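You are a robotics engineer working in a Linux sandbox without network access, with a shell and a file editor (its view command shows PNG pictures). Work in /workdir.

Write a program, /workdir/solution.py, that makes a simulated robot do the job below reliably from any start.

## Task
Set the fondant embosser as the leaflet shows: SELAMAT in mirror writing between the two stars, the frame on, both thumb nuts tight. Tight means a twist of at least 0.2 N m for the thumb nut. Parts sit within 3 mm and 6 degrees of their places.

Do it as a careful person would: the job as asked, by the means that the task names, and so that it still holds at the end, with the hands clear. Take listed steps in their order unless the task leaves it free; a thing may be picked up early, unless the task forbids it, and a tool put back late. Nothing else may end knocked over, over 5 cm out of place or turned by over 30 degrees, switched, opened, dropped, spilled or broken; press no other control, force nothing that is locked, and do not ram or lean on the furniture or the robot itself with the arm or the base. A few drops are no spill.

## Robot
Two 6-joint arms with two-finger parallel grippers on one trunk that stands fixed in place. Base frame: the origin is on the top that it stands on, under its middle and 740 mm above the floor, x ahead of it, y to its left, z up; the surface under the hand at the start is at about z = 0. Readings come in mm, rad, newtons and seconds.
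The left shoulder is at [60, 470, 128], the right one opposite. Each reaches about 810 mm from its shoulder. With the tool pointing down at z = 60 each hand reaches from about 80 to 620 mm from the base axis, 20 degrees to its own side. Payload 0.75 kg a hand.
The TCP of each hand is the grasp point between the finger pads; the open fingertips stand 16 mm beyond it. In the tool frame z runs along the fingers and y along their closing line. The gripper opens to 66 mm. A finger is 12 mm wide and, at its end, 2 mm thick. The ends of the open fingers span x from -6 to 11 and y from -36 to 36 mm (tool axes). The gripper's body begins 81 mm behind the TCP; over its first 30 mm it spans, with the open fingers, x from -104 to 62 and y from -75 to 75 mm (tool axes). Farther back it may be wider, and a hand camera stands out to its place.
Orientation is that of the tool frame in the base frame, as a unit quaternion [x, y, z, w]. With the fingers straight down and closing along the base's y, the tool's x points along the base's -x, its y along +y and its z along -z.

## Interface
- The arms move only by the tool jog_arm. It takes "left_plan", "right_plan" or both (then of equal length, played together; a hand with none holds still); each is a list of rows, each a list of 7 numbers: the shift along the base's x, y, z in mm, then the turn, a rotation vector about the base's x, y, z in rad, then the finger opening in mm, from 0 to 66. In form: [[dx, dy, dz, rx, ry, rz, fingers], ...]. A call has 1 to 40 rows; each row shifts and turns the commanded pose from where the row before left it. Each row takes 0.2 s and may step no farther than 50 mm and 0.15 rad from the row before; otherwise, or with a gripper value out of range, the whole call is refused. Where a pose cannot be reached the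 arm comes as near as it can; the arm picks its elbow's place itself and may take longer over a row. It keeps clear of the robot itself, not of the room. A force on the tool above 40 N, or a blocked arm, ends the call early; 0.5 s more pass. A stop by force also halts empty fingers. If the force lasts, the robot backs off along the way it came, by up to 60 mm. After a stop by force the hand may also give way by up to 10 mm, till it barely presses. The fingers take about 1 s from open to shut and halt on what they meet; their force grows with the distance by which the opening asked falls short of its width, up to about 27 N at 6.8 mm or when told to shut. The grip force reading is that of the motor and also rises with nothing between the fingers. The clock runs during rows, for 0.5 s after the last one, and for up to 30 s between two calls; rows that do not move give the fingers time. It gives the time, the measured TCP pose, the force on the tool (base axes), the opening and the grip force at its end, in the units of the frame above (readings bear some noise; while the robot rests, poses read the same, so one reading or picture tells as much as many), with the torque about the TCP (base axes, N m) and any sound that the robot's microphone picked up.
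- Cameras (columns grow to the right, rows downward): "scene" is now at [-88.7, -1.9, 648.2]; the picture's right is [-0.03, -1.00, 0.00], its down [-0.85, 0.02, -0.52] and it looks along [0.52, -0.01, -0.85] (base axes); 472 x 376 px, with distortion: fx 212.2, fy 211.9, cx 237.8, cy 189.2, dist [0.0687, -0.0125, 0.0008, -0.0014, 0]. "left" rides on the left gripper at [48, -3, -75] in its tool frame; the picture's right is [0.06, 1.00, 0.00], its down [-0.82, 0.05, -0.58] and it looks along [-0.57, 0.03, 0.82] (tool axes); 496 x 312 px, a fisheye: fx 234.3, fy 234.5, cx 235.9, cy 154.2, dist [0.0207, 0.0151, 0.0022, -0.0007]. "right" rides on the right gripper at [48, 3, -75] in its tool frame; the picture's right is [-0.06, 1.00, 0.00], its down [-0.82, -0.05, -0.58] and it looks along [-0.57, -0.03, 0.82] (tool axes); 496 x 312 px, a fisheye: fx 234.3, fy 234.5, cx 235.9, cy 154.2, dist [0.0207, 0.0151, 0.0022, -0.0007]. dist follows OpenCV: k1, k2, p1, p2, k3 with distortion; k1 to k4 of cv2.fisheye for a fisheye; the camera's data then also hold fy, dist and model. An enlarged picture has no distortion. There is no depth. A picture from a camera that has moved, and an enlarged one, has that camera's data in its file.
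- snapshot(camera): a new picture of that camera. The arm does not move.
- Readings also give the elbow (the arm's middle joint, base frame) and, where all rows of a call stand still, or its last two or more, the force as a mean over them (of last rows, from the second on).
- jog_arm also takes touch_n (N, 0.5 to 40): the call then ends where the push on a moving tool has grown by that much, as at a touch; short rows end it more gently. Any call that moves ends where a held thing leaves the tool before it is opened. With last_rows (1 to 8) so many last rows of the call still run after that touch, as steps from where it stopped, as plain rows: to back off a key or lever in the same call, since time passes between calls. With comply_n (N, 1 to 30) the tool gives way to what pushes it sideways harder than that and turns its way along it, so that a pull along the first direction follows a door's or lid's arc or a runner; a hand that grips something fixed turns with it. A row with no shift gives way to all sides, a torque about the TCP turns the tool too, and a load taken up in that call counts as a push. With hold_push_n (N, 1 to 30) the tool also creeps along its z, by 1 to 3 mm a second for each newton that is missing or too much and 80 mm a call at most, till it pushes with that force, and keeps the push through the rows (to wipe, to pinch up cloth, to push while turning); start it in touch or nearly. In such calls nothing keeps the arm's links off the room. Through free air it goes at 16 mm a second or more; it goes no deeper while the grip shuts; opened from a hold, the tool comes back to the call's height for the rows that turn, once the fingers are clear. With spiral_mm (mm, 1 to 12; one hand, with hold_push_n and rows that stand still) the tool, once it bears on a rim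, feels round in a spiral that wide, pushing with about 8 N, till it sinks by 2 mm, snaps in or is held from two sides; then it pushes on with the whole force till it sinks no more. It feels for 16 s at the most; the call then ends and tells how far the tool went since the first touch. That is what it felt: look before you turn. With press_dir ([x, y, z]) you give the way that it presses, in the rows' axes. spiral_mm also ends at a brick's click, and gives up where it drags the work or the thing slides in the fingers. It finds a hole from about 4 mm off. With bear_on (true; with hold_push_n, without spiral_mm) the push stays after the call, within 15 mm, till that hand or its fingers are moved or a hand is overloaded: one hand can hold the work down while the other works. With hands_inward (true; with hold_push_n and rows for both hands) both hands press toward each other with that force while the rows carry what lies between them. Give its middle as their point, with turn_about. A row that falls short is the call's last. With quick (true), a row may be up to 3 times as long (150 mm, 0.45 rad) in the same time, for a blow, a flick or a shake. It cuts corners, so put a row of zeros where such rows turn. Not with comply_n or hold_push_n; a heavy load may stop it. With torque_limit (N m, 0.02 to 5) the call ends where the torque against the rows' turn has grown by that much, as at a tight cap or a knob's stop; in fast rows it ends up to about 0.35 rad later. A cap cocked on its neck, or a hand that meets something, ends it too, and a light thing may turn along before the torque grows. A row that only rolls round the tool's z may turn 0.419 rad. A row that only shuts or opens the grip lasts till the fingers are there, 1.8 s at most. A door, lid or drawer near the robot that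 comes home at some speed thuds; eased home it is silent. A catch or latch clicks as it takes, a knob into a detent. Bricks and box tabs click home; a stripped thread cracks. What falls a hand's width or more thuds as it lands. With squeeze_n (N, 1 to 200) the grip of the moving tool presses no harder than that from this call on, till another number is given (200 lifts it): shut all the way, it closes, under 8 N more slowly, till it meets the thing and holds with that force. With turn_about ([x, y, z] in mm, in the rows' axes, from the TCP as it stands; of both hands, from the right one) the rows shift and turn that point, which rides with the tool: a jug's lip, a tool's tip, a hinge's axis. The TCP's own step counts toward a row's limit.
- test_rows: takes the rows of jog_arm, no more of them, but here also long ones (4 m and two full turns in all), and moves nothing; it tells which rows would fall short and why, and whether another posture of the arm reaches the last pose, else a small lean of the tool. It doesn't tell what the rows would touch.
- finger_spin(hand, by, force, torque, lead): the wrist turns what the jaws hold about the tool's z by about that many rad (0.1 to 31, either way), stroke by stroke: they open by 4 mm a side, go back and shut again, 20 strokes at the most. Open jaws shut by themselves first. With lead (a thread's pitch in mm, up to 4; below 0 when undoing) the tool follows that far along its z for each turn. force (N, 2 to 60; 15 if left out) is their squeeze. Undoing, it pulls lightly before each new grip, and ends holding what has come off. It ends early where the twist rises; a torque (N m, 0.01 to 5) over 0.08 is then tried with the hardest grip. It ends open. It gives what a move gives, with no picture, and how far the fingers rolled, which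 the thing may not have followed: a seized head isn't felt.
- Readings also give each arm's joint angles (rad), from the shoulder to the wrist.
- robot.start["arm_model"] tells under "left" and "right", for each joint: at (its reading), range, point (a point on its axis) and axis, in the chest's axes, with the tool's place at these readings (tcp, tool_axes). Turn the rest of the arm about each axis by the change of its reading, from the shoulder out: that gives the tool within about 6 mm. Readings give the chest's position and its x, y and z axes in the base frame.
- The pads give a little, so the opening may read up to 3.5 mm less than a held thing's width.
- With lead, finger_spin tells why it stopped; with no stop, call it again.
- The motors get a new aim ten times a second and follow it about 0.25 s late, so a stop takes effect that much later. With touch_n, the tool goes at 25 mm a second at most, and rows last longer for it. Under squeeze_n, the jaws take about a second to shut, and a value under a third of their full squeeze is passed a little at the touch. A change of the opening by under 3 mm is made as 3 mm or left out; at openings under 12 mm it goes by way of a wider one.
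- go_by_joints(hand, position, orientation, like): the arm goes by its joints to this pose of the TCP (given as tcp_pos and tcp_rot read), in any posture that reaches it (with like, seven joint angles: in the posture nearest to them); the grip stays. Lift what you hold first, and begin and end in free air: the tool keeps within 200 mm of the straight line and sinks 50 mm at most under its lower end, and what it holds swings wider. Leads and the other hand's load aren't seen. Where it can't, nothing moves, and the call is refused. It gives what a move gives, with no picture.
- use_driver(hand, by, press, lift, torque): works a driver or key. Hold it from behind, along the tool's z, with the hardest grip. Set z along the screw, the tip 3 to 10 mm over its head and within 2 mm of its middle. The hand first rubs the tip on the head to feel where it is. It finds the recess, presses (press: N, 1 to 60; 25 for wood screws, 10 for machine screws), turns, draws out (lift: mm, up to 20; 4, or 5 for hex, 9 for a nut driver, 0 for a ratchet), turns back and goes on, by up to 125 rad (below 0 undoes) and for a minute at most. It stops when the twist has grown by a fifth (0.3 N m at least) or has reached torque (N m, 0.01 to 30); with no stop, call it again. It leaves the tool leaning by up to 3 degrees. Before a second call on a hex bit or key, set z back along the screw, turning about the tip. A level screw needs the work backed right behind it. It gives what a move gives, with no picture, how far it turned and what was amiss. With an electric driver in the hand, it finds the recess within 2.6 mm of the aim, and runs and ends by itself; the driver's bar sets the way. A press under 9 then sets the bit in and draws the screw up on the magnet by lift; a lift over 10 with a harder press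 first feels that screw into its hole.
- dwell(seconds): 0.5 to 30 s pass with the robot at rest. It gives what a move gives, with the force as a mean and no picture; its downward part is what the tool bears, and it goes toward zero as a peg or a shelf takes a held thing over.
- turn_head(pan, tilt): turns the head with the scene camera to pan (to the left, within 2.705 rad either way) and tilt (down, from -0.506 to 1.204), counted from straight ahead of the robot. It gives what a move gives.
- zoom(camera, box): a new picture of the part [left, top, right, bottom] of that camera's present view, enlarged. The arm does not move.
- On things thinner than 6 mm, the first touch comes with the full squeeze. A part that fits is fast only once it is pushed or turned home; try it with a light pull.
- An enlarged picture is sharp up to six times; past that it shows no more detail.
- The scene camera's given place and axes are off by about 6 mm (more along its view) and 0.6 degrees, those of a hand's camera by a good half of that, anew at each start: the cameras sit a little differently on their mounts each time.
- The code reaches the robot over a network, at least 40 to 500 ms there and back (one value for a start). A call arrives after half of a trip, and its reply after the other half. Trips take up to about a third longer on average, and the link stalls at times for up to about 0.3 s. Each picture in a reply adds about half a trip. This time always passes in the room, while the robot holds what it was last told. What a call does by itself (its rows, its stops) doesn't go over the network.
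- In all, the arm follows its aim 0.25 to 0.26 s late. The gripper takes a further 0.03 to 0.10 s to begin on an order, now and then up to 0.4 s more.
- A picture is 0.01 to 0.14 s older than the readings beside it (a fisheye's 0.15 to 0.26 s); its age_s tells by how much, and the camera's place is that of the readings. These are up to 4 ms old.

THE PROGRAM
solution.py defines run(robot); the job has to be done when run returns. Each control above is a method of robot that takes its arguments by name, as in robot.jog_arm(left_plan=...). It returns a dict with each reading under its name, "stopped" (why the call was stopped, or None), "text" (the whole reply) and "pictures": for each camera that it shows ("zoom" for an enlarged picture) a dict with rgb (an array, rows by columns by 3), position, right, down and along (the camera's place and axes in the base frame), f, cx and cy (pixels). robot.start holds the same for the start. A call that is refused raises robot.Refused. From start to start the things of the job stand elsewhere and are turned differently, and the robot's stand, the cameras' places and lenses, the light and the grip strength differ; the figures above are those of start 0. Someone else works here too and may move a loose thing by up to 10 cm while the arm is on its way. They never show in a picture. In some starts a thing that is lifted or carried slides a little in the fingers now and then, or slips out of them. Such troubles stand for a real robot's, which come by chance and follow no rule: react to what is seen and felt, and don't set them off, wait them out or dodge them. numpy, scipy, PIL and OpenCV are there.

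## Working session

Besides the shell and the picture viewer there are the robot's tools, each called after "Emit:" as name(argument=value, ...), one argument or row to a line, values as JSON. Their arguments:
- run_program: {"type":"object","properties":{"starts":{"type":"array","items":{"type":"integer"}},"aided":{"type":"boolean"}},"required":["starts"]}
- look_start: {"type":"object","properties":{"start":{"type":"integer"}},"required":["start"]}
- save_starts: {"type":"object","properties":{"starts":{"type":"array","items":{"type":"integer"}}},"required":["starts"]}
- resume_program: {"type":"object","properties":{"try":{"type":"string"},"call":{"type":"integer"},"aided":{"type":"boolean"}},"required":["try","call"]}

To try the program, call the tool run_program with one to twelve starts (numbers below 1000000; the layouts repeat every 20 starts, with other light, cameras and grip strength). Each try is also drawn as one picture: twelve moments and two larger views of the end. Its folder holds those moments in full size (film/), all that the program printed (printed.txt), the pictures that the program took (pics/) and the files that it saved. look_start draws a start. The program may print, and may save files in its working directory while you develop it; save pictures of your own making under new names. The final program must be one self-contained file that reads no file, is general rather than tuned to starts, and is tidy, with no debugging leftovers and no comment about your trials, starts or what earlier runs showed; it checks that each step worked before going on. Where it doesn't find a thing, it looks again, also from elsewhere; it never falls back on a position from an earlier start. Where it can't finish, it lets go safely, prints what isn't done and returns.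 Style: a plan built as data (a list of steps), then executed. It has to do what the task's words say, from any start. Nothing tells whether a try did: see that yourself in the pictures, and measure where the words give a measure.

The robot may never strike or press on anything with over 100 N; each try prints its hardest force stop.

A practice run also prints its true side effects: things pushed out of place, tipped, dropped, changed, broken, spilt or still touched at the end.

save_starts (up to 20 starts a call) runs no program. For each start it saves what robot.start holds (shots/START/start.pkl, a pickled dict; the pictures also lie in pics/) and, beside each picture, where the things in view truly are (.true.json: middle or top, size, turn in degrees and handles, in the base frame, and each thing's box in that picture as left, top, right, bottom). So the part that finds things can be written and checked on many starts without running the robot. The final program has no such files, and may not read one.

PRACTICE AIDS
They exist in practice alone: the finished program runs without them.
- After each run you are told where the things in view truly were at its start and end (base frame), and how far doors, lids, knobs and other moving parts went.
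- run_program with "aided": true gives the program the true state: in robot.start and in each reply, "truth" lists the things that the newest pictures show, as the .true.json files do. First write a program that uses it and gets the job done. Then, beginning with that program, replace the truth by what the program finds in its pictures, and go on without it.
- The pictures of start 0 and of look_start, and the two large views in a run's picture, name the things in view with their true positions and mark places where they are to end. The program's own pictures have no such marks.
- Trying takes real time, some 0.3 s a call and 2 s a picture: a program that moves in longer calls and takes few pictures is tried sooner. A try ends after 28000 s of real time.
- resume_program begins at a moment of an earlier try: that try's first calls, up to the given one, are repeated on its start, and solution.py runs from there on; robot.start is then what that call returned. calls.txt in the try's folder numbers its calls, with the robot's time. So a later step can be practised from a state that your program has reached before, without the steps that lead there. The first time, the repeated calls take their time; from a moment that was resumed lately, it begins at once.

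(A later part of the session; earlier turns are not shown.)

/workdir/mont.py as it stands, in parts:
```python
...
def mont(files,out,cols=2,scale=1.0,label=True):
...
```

View /workdir/tmp/a.png

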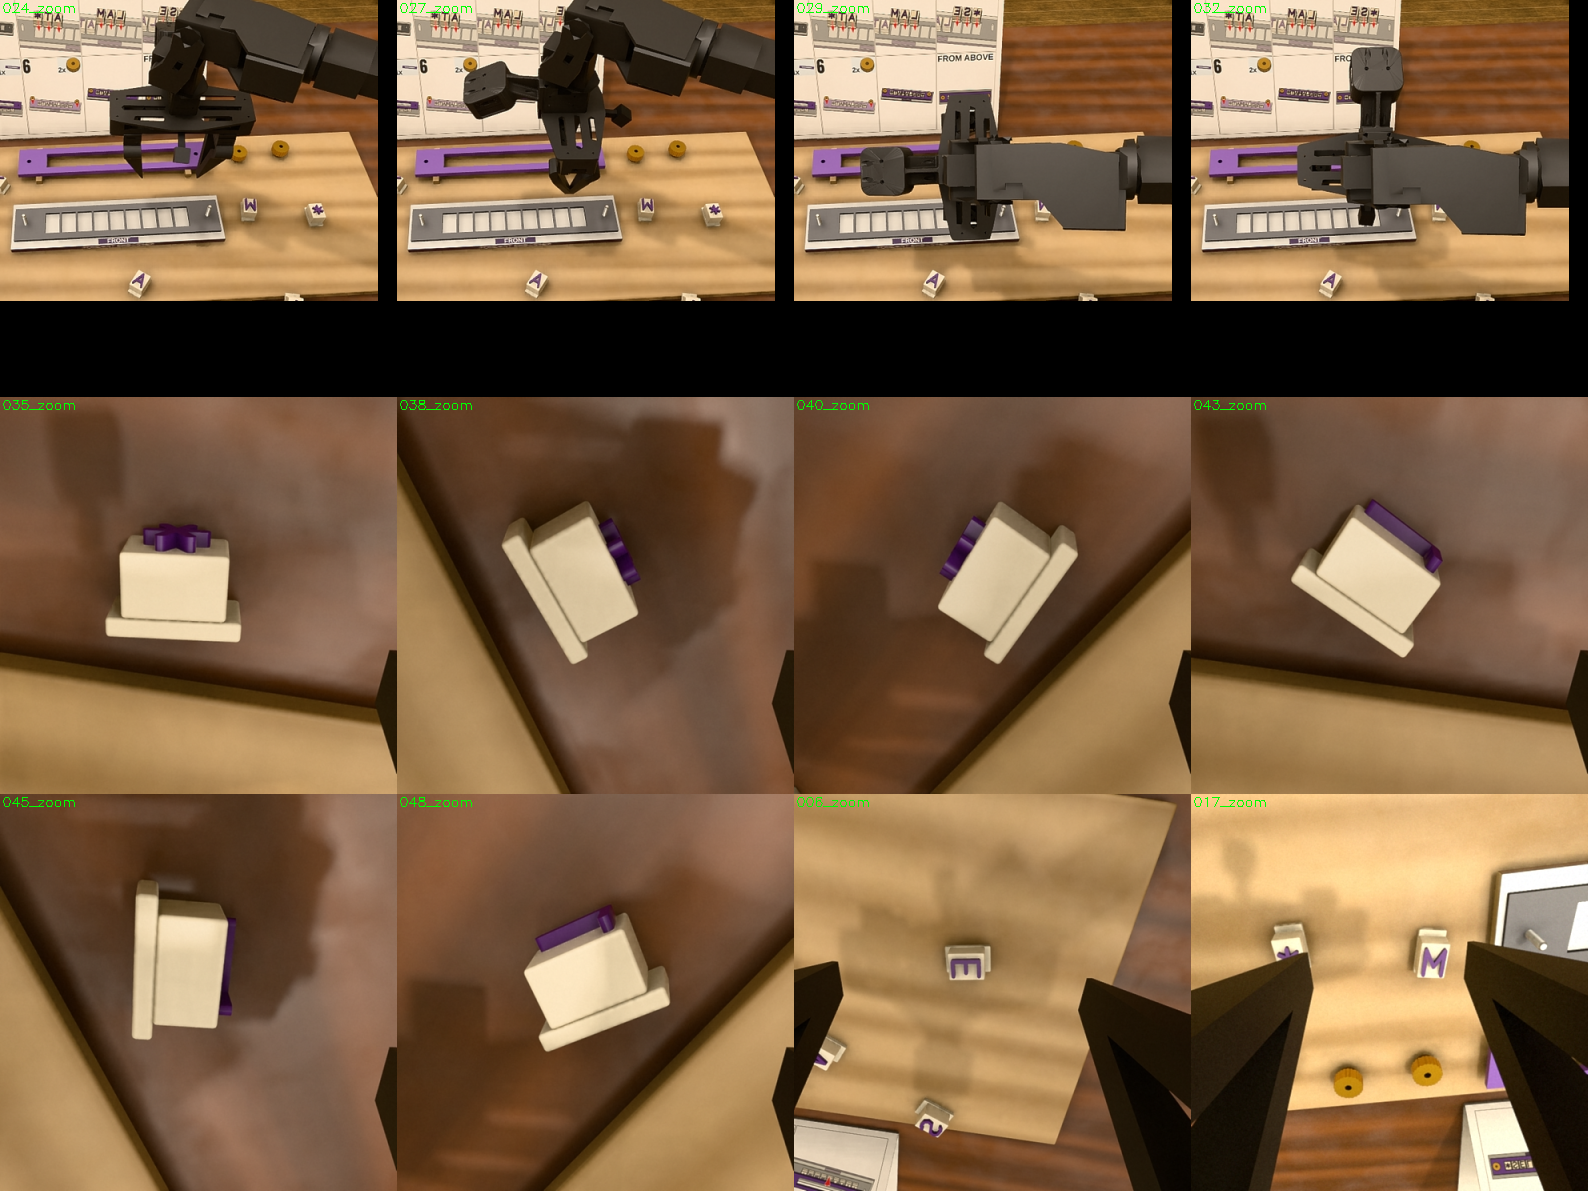

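```bash
cd /workdir && ls && cat src/a_geom.py
```

```text
bundle.py
cal_arm.py
cal_bed.py
cal_tile.py
kin.py
lib0.py
mont.py
pics
plot.py
runs
shots
solution.py
src
start0
tmp
v0.py
"""Sets the fondant embosser: nine tiles in the leaflet's order, the clamp frame, both thumb nuts.

Lengths are in mm and angles in rad. A pose is a 4 x 4 matrix.
"""
import itertools

import cv2
import numpy as np
from scipy.spatial.transform import Rotation

X, Y, Z = np.eye(3)


# ---------------------------------------------------------------- geometry

def turn(vector):
    return Rotation.from_rotvec(np.array(vector, float)).as_matrix()


def turn_of(matrix):
    return Rotation.from_matrix(matrix[:3, :3]).as_rotvec()


def pose(axes=None, at=(0, 0, 0)):
    T = np.eye(4)
    if axes is not None:
        T[:3, :3] = axes
    T[:3, 3] = at
    return T


def flat(x, y, z, yaw=0.0):
    return pose(turn(yaw * Z), (x, y, z))


def inv(T):
    return pose(T[:3, :3].T, -T[:3, :3].T @ T[:3, 3])


def apply(T, points):
    return np.asarray(points, float) @ T[:3, :3].T + T[:3, 3]


def moved(T, step):
    """The pose shifted by step[:3] and turned about its own origin by step[3:], in the outer axes."""
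    step = np.r_[step, np.zeros(6 - len(step))]
    return pose(turn(step[3:]) @ T[:3, :3], T[:3, 3] + step[:3])


def step_between(A, B):
    return np.r_[B[:3, 3] - A[:3, 3], turn_of(B[:3, :3] @ A[:3, :3].T)]


def norm(v):
    return float(np.linalg.norm(v))


def unit(v):
    return np.asarray(v, float) / np.linalg.norm(v, axis=-1, keepdims=True)


def wrap(angle):
    return (angle + np.pi) % (2 * np.pi) - np.pi


def yaw_of(T):
    return float(np.arctan2(T[1, 0] - T[0, 1], T[0, 0] + T[1, 1]))


def tilt_of(T):
    return float(np.arccos(np.clip(T[2, 2], -1, 1)))


def corners(box):
    return np.array(list(itertools.product(*zip(*box))), float)


def ray_hits_box(eye, points, box, margin=0.2):
    """Which of the points the box (low corner, high corner) hides from the eye."""
    ray = points - eye
    ray = np.where(np.abs(ray) < 1e-9, 1e-9, ray)
    a, b = (np.add(box[0], margin) - eye) / ray, (np.subtract(box[1], margin) - eye) / ray
    enter, leave = np.minimum(a, b).max(1), np.maximum(a, b).min(1)
    return (enter < leave) & (enter < 1) & (leave > 0)
```

```bash
cd /workdir && cat lib0.py kin.py v0.py
```

```text
import numpy as np, pickle, cv2
from scipy.spatial.transform import Rotation as Rot
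def pose(R=None,p=(0,0,0)):
    T=np.eye(4)
    if R is not None: T[:3,:3]=R
    T[:3,3]=p; return T
def rv(v): return Rot.from_rotvec(v).as_matrix()
def down(yaw):
    return rv([0,0,yaw])@np.diag([-1.,1,-1])
LOG=[]
class Rob:
    def __init__(s,robot):
        s.r=robot; s.last=robot.start; s.grip={'left':66,'right':66}
    def call(s,name,**kw):
        r=getattr(s.r,name)(**kw)
        if 'left_tcp_pos' in r: s.last=r
        LOG.append((name,kw,r,{k:v for k,v in s.last.items() if k not in('pictures','text','truth')}))
        return r
    def T(s,h): return pose(Rot.from_quat(s.last[h+'_tcp_rot']).as_matrix(),s.last[h+'_tcp_pos'])
    def step(s,h,d,w=(0,0,0),g=None,mm=40,still=0,**kw):
        if g is not None: s.grip[h]=g
        n=int(max(1,np.ceil(np.linalg.norm(d)/mm),np.ceil(np.linalg.norm(w)/0.14)))
        rows=[[float(x) for x in list(np.array(d)/n)+list(np.array(w)/n)+[s.grip[h]]]]*n+[[0,0,0,0,0,0,s.grip[h]]]*still
        return s.call('jog_arm',**{h+'_plan':rows},**kw)
    def go(s,h,T,**kw):
        C=s.T(h)
        return s.step(h,T[:3,3]-C[:3,3],Rot.from_matrix(T[:3,:3]@C[:3,:3].T).as_rotvec(),**kw)
    def save(s): pickle.dump(LOG,open('log.pkl','wb'))
def pix(p,P):
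    d=np.array(P,float)-p['position']
    z=d@p['along']; x=d@p['right']/z; y=d@p['down']/z
    r2=x*x+y*y; k=p['dist']
    if p['model']=='fisheye':
        r=np.sqrt(r2)+1e-9; t=np.arctan(r); s=t*(1+k[0]*t**2+k[1]*t**4+k[2]*t**6+k[3]*t**8)/r
    else: s=1+k[0]*r2+k[1]*r2*r2
    return p['f']*x*s+p['cx'], p['fy']*y*s+p['cy']
def box(u,v,half,asp=1.0): return [int(u-half*asp),int(v-half),int(u+half*asp),int(v+half)]
import numpy as np, pickle
from scipy.spatial.transform import Rotation as Rot
from lib0 import pose, rv
J=[0,1,3,4,5,6]
class Kin:
    def __init__(s,start,h):
        m=start['arm_model'][h]
        s.at=np.array(m['at'])[J]; s.pt=np.array(m['point'])[J]+start['chest position']; s.ax=np.array(m['axis'])[J]
        s.ax/=np.linalg.norm(s.ax,axis=1)[:,None]
        s.T0=pose(Rot.from_matrix(np.array(m['tool_axes']).T).as_matrix(),np.array(m['tcp'])+start['chest position'])
    def fk(s,q,jac=False):
        T=np.eye(4); A=[];P=[]
        for i in range(6):
            A.append(T[:3,:3]@s.ax[i]); P.append(T[:3,:3]@s.pt[i]+T[:3,3])
            R=rv(s.ax[i]*(q[i]-s.at[i])); T=T@pose(R,s.pt[i]-R@s.pt[i])
        T=T@s.T0
        if jac:
            A=np.array(A);P=np.array(P); return T,np.vstack([np.cross(A,T[:3,3]-P).T,A.T])
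        return T
    def ik(s,T,q):
        q=np.array(q,float)
        for _ in range(30):
            C,Jm=s.fk(q,True); e=np.r_[T[:3,3]-C[:3,3],Rot.from_matrix(T[:3,:3]@C[:3,:3].T).as_rotvec()]
            d=np.linalg.solve(Jm,e); q+=d*min(1,0.3/np.abs(d).max())
            if np.abs(d).max()<1e-6: break
        return q
def Tread(l,h): return pose(Rot.from_quat(l[h+'_tcp_rot']).as_matrix(),l[h+'_tcp_pos'])
exec(open('/workdir/src/a_geom.py').read())
class View:
    def __init__(s,p,T=None):
        s.rgb=p['rgb']; s.f=p['f']; s.c=np.array([p['cx'],p['cy']])
        R=Rotation.from_matrix(np.c_[p['right'],p['down'],p['along']]).as_matrix()
        s.T=pose(R,p['position']) if T is None else T
        s.log=cv2.GaussianBlur(np.log(s.rgb.astype('f4')+14),(0,0),0.7)
    def project(s,P):
        c=apply(inv(s.T),P); return s.f*c[...,:2]/np.maximum(c[...,2:],1e-3)+s.c
class Model:
    def __init__(s,sp): s.rows=[]; s.boxes=[]; s.sp=sp
    def line(s,a,b,n1,n2=None,tag=0):
        a,b=np.array(a,float),np.array(b,float); L=norm(b-a); n=s.sp(L)
        for t in (np.arange(n)+.5)/n: s.rows.append(np.r_[a+(b-a)*(0.06+0.88*t),(b-a)/L,n1,n1 if n2 is None else n2,tag])
    def rect(s,x0,x1,y0,y1,z,up,side,tag=0):
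        for a,b,n in (((x0,y0),(x1,y0),-Y),((x0,y1),(x1,y1),Y),((x0,y0),(x0,y1),-X),((x1,y0),(x1,y1),X)):
            s.line((*a,z),(*b,z),n*side if side else up*Z,up*Z if up else None,tag)
    def done(s): s.A=np.array(s.rows); return s
def visible(m,view,T):
    eye=apply(inv(T),view.T[:3,3]); P=m.A[:,:3]; v=unit(eye-P)
    ok=((v*m.A[:,6:9]).sum(1)>0.05)|((v*m.A[:,9:12]).sum(1)>0.05)
    for b in m.boxes: ok&=~ray_hits_box(eye,P,b)
    uv=view.project(apply(T,P)); h,w=view.rgb.shape[:2]
    return ok&(uv>4).all(1)&(uv<[w-5,h-5]).all(1)&(apply(inv(view.T)@T,P)[:,2]>20)
def peaks(view,uv,n,R,half=3):
    d=np.arange(-R-4,R+5); t=np.c_[-n[:,1],n[:,0]]; a=np.linspace(-half,half,5)
    pts=(uv[:,None,None]+d[None,:,None,None]*n[:,None,None]+a[None,None,:,None]*t[:,None,None]).astype('f4').reshape(len(uv),-1,2)
    prof=cv2.remap(view.log,pts[...,0],pts[...,1],cv2.INTER_LINEAR,borderMode=cv2.BORDER_REPLICATE).reshape(len(uv),len(d),5,3).mean(2)
    g=np.linalg.norm(prof[:,2:]-prof[:,:-2],axis=2)/2
    m,l,r=g[:,3:-3],g[:,2:-4],g[:,4:-2]
    sharp=m-0.7*np.minimum(g[:,:-6],g[:,6:])
    s=np.where((m>=l)&(m>r),sharp/(sharp+0.04),0)
    off=d[4:-4]+0.5*(l-r)/np.minimum(l-2*m+r,-1e-6)*(s>0)
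    k=np.argsort(-s,axis=1)[:,:max(3,R//2)]
    return np.take_along_axis(off,k,1),np.take_along_axis(s,k,1)
def lin(view,T,A):
    P=apply(T,A[:,:3]); uv=view.project(P); t=unit(view.project(P+0.1*A[:,3:6]@T[:3,:3].T)-uv); n=np.c_[t[:,1],-t[:,0]]
    G=np.stack([((view.project(P+0.01*e)-uv)*n).sum(1)/0.01 for e in np.eye(3)],1)
    return uv,n,G,np.c_[G,np.cross(P-T[:3,3],G)]
def em(Jm,off,st,x,info,sig,eps=0.1):
    for s in sig:
        r=off-(Jm@x)[:,None]; w=st*np.exp(-r*r/(2*s*s)); tot=w.sum(1)+eps; w=w/tot[:,None]; W=w.sum(1)
        H=(Jm.T*W)@Jm/(s*s)
        x=np.linalg.solve(H+info,Jm.T@(w*off).sum(1)/(s*s))
    return x,np.log(tot/eps).mean(),H
def fit(m,view,T,sd,rounds=((40,(12,9,7,5,4,3)),(14,(5,4,3,2,1.5)),(6,(2,1.5,1,1))),starts=300):
    rng=np.random.default_rng(0); sd=np.array(sd,float)
    for k,(R,sig) in enumerate(rounds):
        A=m.A[visible(m,view,T)]
        if len(A)<20: return T,0
        uv,n,G,Jm=lin(view,T,A); off,st=peaks(view,uv,n,R); info=np.diag(1/sd**2)
        xs=[np.zeros(6)]+([rng.normal(size=6)*sd*0.6 for _ in range(starts//10)] if k==0 else [rng.normal(size=6)*sd*0.1 for _ in range(8)] if k==1 else [])
        x,sc,H=max((em(Jm,off,st,x0,info,sig) for x0 in xs),key=lambda r:r[1])
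        T=moved(T,x)
    return T,sc
def draw(m,view,T,im=None,col=(0,255,0)):
    im=view.rgb[...,::-1].copy() if im is None else im
    for u in view.project(apply(T,m.A[visible(m,view,T),:3])): cv2.circle(im,(int(round(u[0]*16)),int(round(u[1]*16))),12,col,-1,cv2.LINE_AA,4)
    return im
```

View /workdir/start0/pics/000_scene.png

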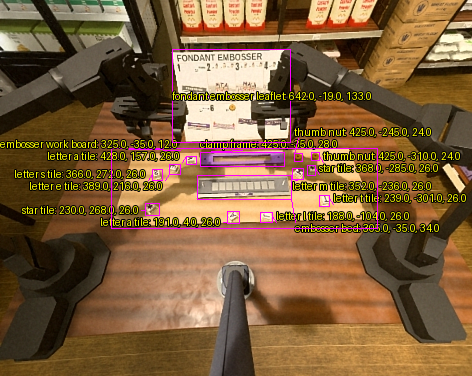

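```bash
cd /workdir && cat bundle.py cal_bed.py cal_tile.py cal_arm.py mont.py; cat solution.py | tail -50; ls runs runs/008_start7 runs/006_start0 | head -60; ls tmp | head -80
```

```text
from v0 import *
def bundle(make,p,items,free,sd=(3,3,3,.02,.02,.02),its=((6,2.5),(5,1.5),(4,1.2),(3,1),(3,0.8),(3,0.8)),vis=None,pk=None):
    """items: list of [view,T,key]"""
    p=np.array(p,float); nf=len(free); vis=vis or visible
    for R,s in its:
        for rep in range(2):
            ms={k:make(p,k) for k in {i[2] for i in items}}
            dm={k:[(make(p+0.01*np.eye(len(p))[j],k).A[:,:3]-ms[k].A[:,:3])/0.01 for j in free] for k in ms}
            N=nf+6*len(items); H=np.zeros((N,N)); g=np.zeros(N); rs=[]
            for a,(v,T,k) in enumerate(items):
                ok=vis(ms[k],v,T); A=ms[k].A[ok]; uv,n,G,Jm=lin(v,T,A); off,st=peaks(v,uv,n,R) if pk is None else pk(v,uv,n,R,A)
                w=st*np.exp(-off**2/(2*s*s)); w/=(w.sum(1)+0.1)[:,None]; W=w.sum(1)
                Jp=np.stack([((d[ok]@T[:3,:3].T)*G).sum(1) for d in dm[k]],1); Jf=np.c_[Jp,Jm]; ix=np.r_[np.arange(nf),nf+6*a+np.arange(6)]
                H[np.ix_(ix,ix)]+=(Jf.T*W)@Jf; g[ix]+=Jf.T@(w*off).sum(1); rs.append(np.sqrt((w*off**2).sum()/w.sum()))
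            H+=np.diag(np.r_[np.ones(nf)*0.3,np.tile(1/np.array(sd)**2,len(items))])
            x=np.linalg.solve(H,g); p[free]+=x[:nf]
            for a,it in enumerate(items): it[1]=moved(it[1],x[nf+6*a:nf+6*a+6])
    return p,np.sqrt(np.diag(np.linalg.inv(H))[:nf]),np.array(rs)
from v0 import *
import pickle
from mont import mont
np.set_printoptions(precision=2,suppress=True,linewidth=170)
L=pickle.load(open('/workdir/runs/006_start0/log.pkl','rb'))
Zs=[(kw['camera'],r['pictures']['zoom'],l,kw['box']) for n,kw,r,l in L if n=='zoom']
names='bx by bz px py pz pitch hx hy stud sr sz lx0 lx1 ly'.split()
p0=np.array([40,160,8,28,156,11,24.5,17.75,10.75,139.5,2.5,41,-39,-30,30.])
def bed(p):
    bx,by,bz,px,py,pz,pitch,hx,hy,stud,sr,sz,lx0,lx1,ly=p
    m=Model(lambda L:max(1,int(round(L/3.0+0.13))) if L<50 else 12 if L<100 else 70)
    m.sp=lambda L: 3 if L<15 else 6 if L<26 else 9 if L<45 else 14 if L<100 else 70
    m.rect(-bx,bx,-by,by,bz-0.3,1,0); m.rect(-px,px,-py,py,pz,1,0); m.rect(-px,px,-py,py,bz,0,1)
    m.rect(lx0,lx1,-ly,ly,bz,1,0)
    for k in range(-4,5):
        m.rect(-hx,hx,k*pitch-hy,k*pitch+hy,pz,1,0); m.rect(-hx,hx,k*pitch-hy,k*pitch+hy,bz,0,-1)
    m.boxes=[((-bx,-by,0),(bx,by,bz-0.3)),((-px,-py,bz-1),(-hx,py,pz)),((hx,-py,bz-1),(px,py,pz)),((-px,-py,bz-1),(px,-4*pitch-hy,pz)),((-px,4*pitch+hy,bz-1),(px,py,pz))]+[((-px,k*pitch+hy,bz-1),(px,(k+1)*pitch-hy,pz)) for k in range(-4,4)]
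    for s in(-1,1):
        for a in np.arange(12)*np.pi/6:
            m.rows.append(np.r_[sr*np.cos(a),s*stud+sr*np.sin(a),sz-0.3,-np.sin(a),np.cos(a),0,Z,Z,0])
    return m.done()
if __name__=='__main__':
    m=bed(p0); T0=flat(305,-35,14); res=[]; ims=[]
    for i,(c,p,l,b) in enumerate(Zs):
        v=View(p)
        if visible(m,v,T0).sum()<150 or (c!='scene' and b[0]>150): continue
        T,sc=fit(m,v,T0,[6,6,6,.04,.04,.04]); print(i,c,round(sc,2),T[:3,3]-T0[:3,3],np.degrees(turn_of(T))); res.append((i,T,sc)); ims.append(draw(m,v,T))
    pickle.dump(res,open('tmp/bedfit.pkl','wb'))
    mont(ims[3:15],'tmp/a.png',4,0.8)
from cal_bed import *
from bundle import *
nm='fx fy fz bx by bz gz r h w abar mv l0 l1 e0 e1 e2 st s0x s0y s1y s2y s3x s3y s4x s4y t0x t0y t1y t2y t3x t3y t4x t4y aw tw'.split()
q0=dict(fx=16.8,fy=9.8,fz=4,bx=12.8,by=9.8,bz=21.5,gz=24.5,r=1.4,h=9.3,w=6.5,abar=-3,mv=-2,l0=-5.2,l1=5.5,e0=-5.7,e1=5.7,e2=3.5,st=7,s0x=6.3,s0y=5.8,s1y=3,s2y=-3,s3x=5.8,s3y=-5.7,s4x=2,s4y=-4.3,t0x=6.3,t0y=5.8,t1y=3,t2y=-3,t3x=5.8,t3y=-5.7,t4x=2,t4y=-4.3,aw=6.5,tw=6.5)
def strokes(q,g):
    h,w=q['h'],q['w']
    if g=='T': L=[[(h,q['tw']),(h,-q['tw'])],[(h,0),(-h,0)]]
    if g=='A': b=q['aw']*(h-q['abar'])/(2*h); L=[[(-h,q['aw']),(h,0),(-h,-q['aw'])],[(q['abar'],b),(q['abar'],-b)]]
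    if g=='M': L=[[(-h,w),(h,w),(q['mv'],0),(h,-w),(-h,-w)]]
    if g=='L': L=[[(h,q['l0']),(-h,q['l0']),(-h,q['l1'])]]
    if g=='E': L=[[(h,q['e1']),(h,q['e0']),(-h,q['e0']),(-h,q['e1'])],[(0,q['e0']),(0,q['e2'])]]
    if g=='*': L=[[(q['st']*np.cos(a),q['st']*np.sin(a)),(-q['st']*np.cos(a),-q['st']*np.sin(a))] for a in (0,np.pi/3,-np.pi/3)]
    if g=='S':
        f=lambda s:[(q[s+'0x'],q[s+'0y']),(h,q[s+'1y']),(h,q[s+'2y']),(q[s+'3x'],q[s+'3y']),(q[s+'4x'],q[s+'4y'])]
        L=[f('s')+[(-a,-b) for a,b in f('t')[::-1]]]
    return np.array([[l[i],l[i+1]] for l in L for i in range(len(l)-1)],float)
def sdist(S,P):
    a,b=S[:,0],S[:,1]; d=b-a; t=np.clip(((P[:,None]-a)*d).sum(2)/(d*d).sum(1),0,1)
    return np.linalg.norm(P[:,None]-a-t[...,None]*d,axis=2).min(1)
def tile(p,g):
    q=dict(zip(nm,p)); fx,fy,fz,bx,by,bz,gz,r=p[:8]
    m=Model(lambda L: 3 if L<8 else 10)
    m.rect(-bx,bx,-by,by,bz,1,0)
    for s in(-1,1):
        m.line((s*fx,-fy,fz),(s*fx,fy,fz),Z,s*X); m.line((s*fx,-fy,0.2),(s*fx,fy,0.2),s*X,-Z); m.line((-fx,s*fy,0.2),(fx,s*fy,0.2),s*Y,-Z)
        for t in(-1,1):
            m.line((s*bx,t*by,fz),(s*bx,t*by,bz),s*X,t*Y); m.line((s*fx,t*fy,0),(s*fx,t*fy,fz),s*X,t*Y); m.line((s*bx,t*fy,fz),(s*fx,t*fy,fz),Z,t*Y)
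    m.boxes=[((-fx,-fy,0.2),(fx,fy,fz)),((-bx,-by,fz-1),(bx,by,bz))]
    m.S=strokes(q,g); m.r=r; m.gz=gz; m.bz=bz
    for a,b in m.S:
        d=unit(b-a); n=np.array([-d[1],d[0]])
        pts=[(a+(b-a)*t+s*r*n,s*n) for t in np.linspace(0,1,7) for s in(-1,1)]+[(c+r*e,e) for c,s in((a,-1),(b,1)) for e in [s*d*np.cos(u)+n*np.sin(u) for u in(-.8,0,.8)]]
        for P,e in pts:
            m.rows.append(np.r_[P,gz,-e[1],e[0],0,Z,Z,1]); m.rows.append(np.r_[P,bz,-e[1],e[0],0,e,0,e,0,2])
    return m.done()
def vis(m,v,T):
    ok=visible(m,v,T); eye=apply(inv(T),v.T[:3,3]); P=m.A[:,:3]
    for z in (m.bz+.7,m.bz+1.8,m.gz):
        t=np.clip((z-P[:,2])/(eye[2]-P[:,2]),0,1); ok&=sdist(m.S,(P+(eye-P)*t[:,None])[:,:2])>m.r-0.1
    return ok
if __name__=='__main__':
    import json
    items=[[View(Zs[i][1]),T,{'star tile':'*'}.get(n,n[7].upper())] for i,n,T in pickle.load(open('tmp/tilefit.pkl','rb')) if i not in(40,64)]
    p=np.array([q0[k] for k in nm]); free=[i for i,k in enumerate(nm) if k not in('fx',)]
    tr=json.load(open('shots/0/pics/000_scene.true.json'))['things']
    for i in (4,5,6):
        v=View(Zs[i][1])
        for t in tr[:9]:
            g={'star tile':'*'}.get(t['name'],t['name'][7].upper()); T=flat(t['centre'][0]+1,t['centre'][1]+3,16,np.radians(t['yaw']+90))
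            if vis(tile(p,g),v,T).sum()>150:
                T,sc=fit(tile(p,g),v,T,[3,3,.1,.002,.002,.02]); items.append([v,T,g])
    p,sd,rs=bundle(tile,p,items,free,sd=(3,3,3,.03,.03,.03),vis=vis,its=((14,7),(10,5),(8,3),(6,2),(5,1.5),(4,1.2),(4,1.0),(4,1.0)))
    print(dict(zip(nm,np.round(p,2).tolist()))); print(rs)
    ims=[]
    for v,T,g in items[:8]:
        m=tile(p,g); im=v.rgb[...,::-1].copy()
        for u in v.project(apply(T,m.A[vis(m,v,T),:3])): cv2.circle(im,(int(u[0]*16),int(u[1]*16)),16,(0,255,0),-1,cv2.LINE_AA,4)
        ims.append(im)
    mont(ims,'tmp/a.png',4,0.8)
from cal_bed import *
from kin import Kin,Tread,J
from scipy.optimize import least_squares
st=pickle.load(open('shots/0/start.pkl','rb'))
pb=np.array([39.65,159.6,12,28,155.5,16,24.6,17.8,10.8,138.4,2.0,41,-38.5,-29.8,30]); m=bed(pb); T0=flat(305,-35,14)
old={r[0]:r for r in pickle.load(open('tmp/bedfit.pkl','rb'))}
data={'left':[],'right':[]}
for i,(c,p,l,b) in enumerate(Zs):
    if c=='scene' or i not in old: continue
    v=View(p); best=None
    for dy in (0,24.6,-24.6):
        for Ti in ([old[i][1]@flat(0,dy,-5)]+([old[j][1]@flat(0,dy,-5) for j in (52,54)] if c=='left' else [])):
            T,sc=fit(m,v,Ti,[3,3,3,.02,.02,.02])
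            if best is None or sc>best[1]: best=(T,sc)
    T,sc=best
    if sc<1.75 or i in (43,45,25): print('skip',i,sc); continue
    Cw=T0@inv(T)@v.T; Tr=Tread(l,c)
    data[c].append((i,Tr,inv(Tr)@v.T,Cw,np.array(l[c+'_joint angles'])[J]))
for h in data:
    K=Kin(st,h); D=data[h]; M=D[0][2]; qs=[K.ik(d[1],d[4]) for d in D]
    print(h,M[:3,3])
    for d in D:
        e=inv(d[1])@d[3]@inv(M); s=step_between(d[1],d[3]@inv(M)); print(d[0],'tool-frame',e[:3,3],np.degrees(turn_of(e)),'base',s[:3],np.degrees(s[3:]),d[4])
    def res(x):
        r=[step_between(K.fk(q+x[:6])@pose(turn(x[9:12]),x[6:9]),d[3]@inv(M))*[1,1,1,100,100,100] for q,d in zip(qs,D)]
        return np.r_[np.ravel(r),x[:6]/0.05*.3,x[6:9]/3*.3,x[9:12]/0.006*.3]
    x=least_squares(res,np.zeros(12)).x; print(np.degrees(x[:6]),x[6:9],np.degrees(x[9:])); print(res(x)[:-12].reshape(-1,6))
import sys,cv2,numpy as np
def mont(files,out,cols=2,scale=1.0,label=True):
    ims=[cv2.imread(f) if isinstance(f,str) else f for f in files]
    ims=[cv2.resize(i,None,fx=scale,fy=scale,interpolation=cv2.INTER_CUBIC if scale>1 else cv2.INTER_AREA) for i in ims]
    h=max(i.shape[0] for i in ims);w=max(i.shape[1] for i in ims)
    rows=(len(ims)+cols-1)//cols
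    M=np.zeros((rows*h,cols*w,3),np.uint8)
    for k,i in enumerate(ims):
        r,c=divmod(k,cols); M[r*h:r*h+i.shape[0],c*w:c*w+i.shape[1]]=i
        if label and isinstance(files[k],str): cv2.putText(M,files[k].split('/')[-1][:-4],(c*w+2,r*h+12),cv2.FONT_HERSHEY_SIMPLEX,0.45,(0,255,0),1)
    cv2.imwrite(out,M)
if __name__=='__main__':
    mont(sys.argv[4:],sys.argv[1],int(sys.argv[2]),float(sys.argv[3]))
    return rv([0,0,yaw])@np.diag([-1.,1,-1])
LOG=[]
class Rob:
    def __init__(s,robot):
        s.r=robot; s.last=robot.start; s.grip={'left':66,'right':66}
    def call(s,name,**kw):
        r=getattr(s.r,name)(**kw)
        if 'left_tcp_pos' in r: s.last=r
        LOG.append((name,kw,r,{k:v for k,v in s.last.items() if k not in('pictures','text','truth')}))
        return r
    def T(s,h): return pose(Rot.from_quat(s.last[h+'_tcp_rot']).as_matrix(),s.last[h+'_tcp_pos'])
    def step(s,h,d,w=(0,0,0),g=None,mm=40,still=0,**kw):
        if g is not None: s.grip[h]=g
        n=int(max(1,np.ceil(np.linalg.norm(d)/mm),np.ceil(np.linalg.norm(w)/0.14)))
        rows=[[float(x) for x in list(np.array(d)/n)+list(np.array(w)/n)+[s.grip[h]]]]*n+[[0,0,0,0,0,0,s.grip[h]]]*still
        return s.call('jog_arm',**{h+'_plan':rows},**kw)
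    def go(s,h,T,**kw):
        C=s.T(h)
        return s.step(h,T[:3,3]-C[:3,3],Rot.from_matrix(T[:3,:3]@C[:3,:3].T).as_rotvec(),**kw)
    def save(s): pickle.dump(LOG,open('log.pkl','wb'))
def pix(p,P):
    d=np.array(P,float)-p['position']
    z=d@p['along']; x=d@p['right']/z; y=d@p['down']/z
    r2=x*x+y*y; k=p['dist']
    if p['model']=='fisheye':
        r=np.sqrt(r2)+1e-9; t=np.arctan(r); s=t*(1+k[0]*t**2+k[1]*t**4+k[2]*t**6+k[3]*t**8)/r
    else: s=1+k[0]*r2+k[1]*r2*r2
    return p['f']*x*s+p['cx'], p['fy']*y*s+p['cy']
def box(u,v,half,asp=1.0): return [int(u-half*asp),int(v-half),int(u+half*asp),int(v+half)]
def run(robot):
    R=Rob(robot)
    R.step('left',[0,200,50]); R.step('right',[0,-200,50])
    tr=robot.start['truth']
    for h,s in (('left',1),('right',-1)):
        R.go(h,pose(down(0),[250,s*280,200]))
        for g in (66,40,26):
            R.step(h,[0,0,0],g=g,still=2); R.call('zoom',camera=h,box=[136,40,356,220])
        R.step(h,[0,0,0],g=66,still=2)
    p=R.call('snapshot',camera='scene')['pictures']['scene']
    if any(t['tilt']==90 and t['centre'][0]<150 and 'star' in t['name'] for t in tr):
        for yaw,tilt in ((0,0),(90,0),(90,-0.7),(0,-0.7)):
            R.go('right',pose(rv([0,tilt,0])@down(np.radians(yaw)),[280,-100,200]),still=2)
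            R.call('zoom',camera='scene',box=box(*pix(p,[230,-100,270]),70,472/376))
        R.go('right',pose(down(0),[250,-280,200]))
        for t in tr:
            if t['tilt']==90:
                for yaw in (0,60,-60):
                    R.go('left',pose(down(np.radians(yaw)),[t['centre'][0]+10,t['centre'][1],85]),still=2)
                    R.call('zoom',camera='left',box=[176,30,296,170])
    R.save()
runs:
002_start1
003_start0
004_start10
004_start14
004_start15
004_start17
004_start18
004_start3
004_start5
004_start6
004_start7
004_start8
005_start0
006_start0
007_start0
008_start1
008_start2
008_start4
008_start7

runs/006_start0:
calls.txt
film
film.png
log.pkl
pics
printed.txt
solution.py

runs/008_start7:
calls.txt
film
film.png
log.pkl
pics
printed.txt
solution.py
a.png
b.png
bedfit.pkl
tilefit.pkl
```

```bash
cd /workdir && cat shots/0/*scene*.true.json | head -c 3500; ls shots/0 shots/0/pics
```

```text
shots/0:
pics
start.pkl

shots/0/pics:
000_left.json
000_left.png
000_left.true.json
000_right.json
000_right.png
000_right.true.json
000_scene.json
000_scene.png
000_scene.true.jsoncat: 'shots/0/*scene*.true.json': No such file or directory
```

```bash
cd /workdir && python3 -c "
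import json
t=json.load(open('shots/7/pics/000_scene.true.json'))
for k in t['things']: print(k)
"
python3 - <<'E'
import pickle,cv2,numpy as np,sys
sys.path.insert(0,'/workdir')
from mont import mont
L=pickle.load(open('/workdir/runs/008_start7/log.pkl','rb'))
Z=[(kw,r['pictures']['zoom']) for n,kw,r,l in L if n=='zoom']
print([(i,z[0]['camera']) for i,z in enumerate(Z)])
mont([z[1]['rgb'][...,::-1].copy() for z in Z[:6]],'/workdir/tmp/a.png',3,1.0)
mont([z[1]['rgb'][...,::-1].copy() for z in Z[10:16]],'/workdir/tmp/b.png',3,1.0)
E
```

```text
{'name': 'star tile', 'centre': [145.0, 148.0, 10.0], 'size': [20.0, 34.0, 24.0], 'yaw': 156.0, 'tilt': 90, 'foot_top_z': [0.0, 20.0], 'box': [174, 245, 187, 257]}
{'name': 'letter t tile', 'centre': [157.0, -271.0, 19.0], 'size': [20.0, 34.0, 24.0], 'yaw': 81.0, 'tilt': 29, 'foot_top_z': [0.0, 38.0], 'box': [318, 232, 327, 245]}
{'name': 'letter a tile', 'centre': [388.0, 153.0, 26.0], 'size': [20.0, 34.0, 24.0], 'yaw': -28.0, 'tilt': 0, 'foot_top_z': [14.0, 39.0], 'box': [179, 177, 190, 187]}
{'name': 'letter m tile', 'centre': [316.0, -240.0, 26.0], 'size': [20.0, 34.0, 24.0], 'yaw': 81.0, 'tilt': 0, 'foot_top_z': [14.0, 39.0], 'box': [297, 188, 305, 199]}
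{'name': 'letter a tile', 'centre': [201.0, -61.0, 26.0], 'size': [20.0, 34.0, 24.0], 'yaw': -125.0, 'tilt': 0, 'foot_top_z': [14.0, 39.0], 'box': [245, 222, 256, 235]}
{'name': 'letter l tile', 'centre': [141.0, 28.0, 10.0], 'size': [20.0, 34.0, 24.0], 'yaw': -39.0, 'tilt': 90, 'foot_top_z': [0.0, 20.0], 'box': [217, 244, 228, 256]}
{'name': 'letter e tile', 'centre': [289.0, 271.0, 26.0], 'size': [20.0, 34.0, 24.0], 'yaw': -170.0, 'tilt': 0, 'foot_top_z': [14.0, 39.0], 'box': [139, 203, 152, 214]}
{'name': 'letter s tile', 'centre': [451.0, 257.0, 26.0], 'size': [20.0, 34.0, 24.0], 'yaw': 154.0, 'tilt': 0, 'foot_top_z': [14.0, 39.0], 'box': [152, 164, 163, 174]}
{'name': 'star tile', 'centre': [301.0, -340.0, 26.0], 'size': [20.0, 34.0, 24.0], 'yaw': 90.0, 'tilt': 0, 'foot_top_z': [14.0, 39.0], 'box': [327, 191, 337, 202]}
{'name': 'clamp frame', 'centre': [425.0, -35.0, 28.0], 'size': [310.0, 52.0, 8.0], 'yaw': -90.0, 'tilt': 0, 'foot_top_z': [24.0, 32.0], 'box': [194, 162, 282, 179]}
{'name': 'thumb nut', 'centre': [425.0, -245.0, 24.0], 'size': [27.0, 27.0, 20.0], 'yaw': 180.0, 'tilt': 0, 'foot_top_z': [14.0, 34.0], 'box': [292, 164, 300, 172]}
{'name': 'thumb nut', 'centre': [431.0, -317.0, 24.0], 'size': [27.0, 27.0, 20.0], 'yaw': 104.0, 'tilt': 0, 'foot_top_z': [14.0, 34.0], 'box': [312, 162, 320, 170]}
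{'name': 'embosser bed', 'centre': [305.0, -35.0, 34.0], 'size': [320.0, 80.0, 41.0], 'yaw': -90.0, 'tilt': 0, 'foot_top_z': [14.0, 55.0], 'box': [190, 187, 290, 213]}
{'name': 'embosser work board', 'centre': [325.0, -35.0, 12.0], 'size': [840.0, 300.0, 24.0], 'yaw': -90.0, 'tilt': 0, 'foot_top_z': [0.0, 24.0], 'box': [98, 157, 382, 248]}
{'name': 'fondant embosser leaflet', 'centre': [596.0, 8.0, 133.0], 'size': [420.0, 193.0, 265.0], 'yaw': -90.0, 'tilt': 0, 'foot_top_z': [0.0, 265.0], 'box': [154, 68, 283, 162]}
[(0, 'left'), (1, 'left'), (2, 'left'), (3, 'right'), (4, 'right'), (5, 'right'), (6, 'scene'), (7, 'scene'), (8, 'scene'), (9, 'scene'), (10, 'left'), (11, 'left'), (12, 'left'), (13, 'left'), (14, 'left'), (15, 'left')]
```

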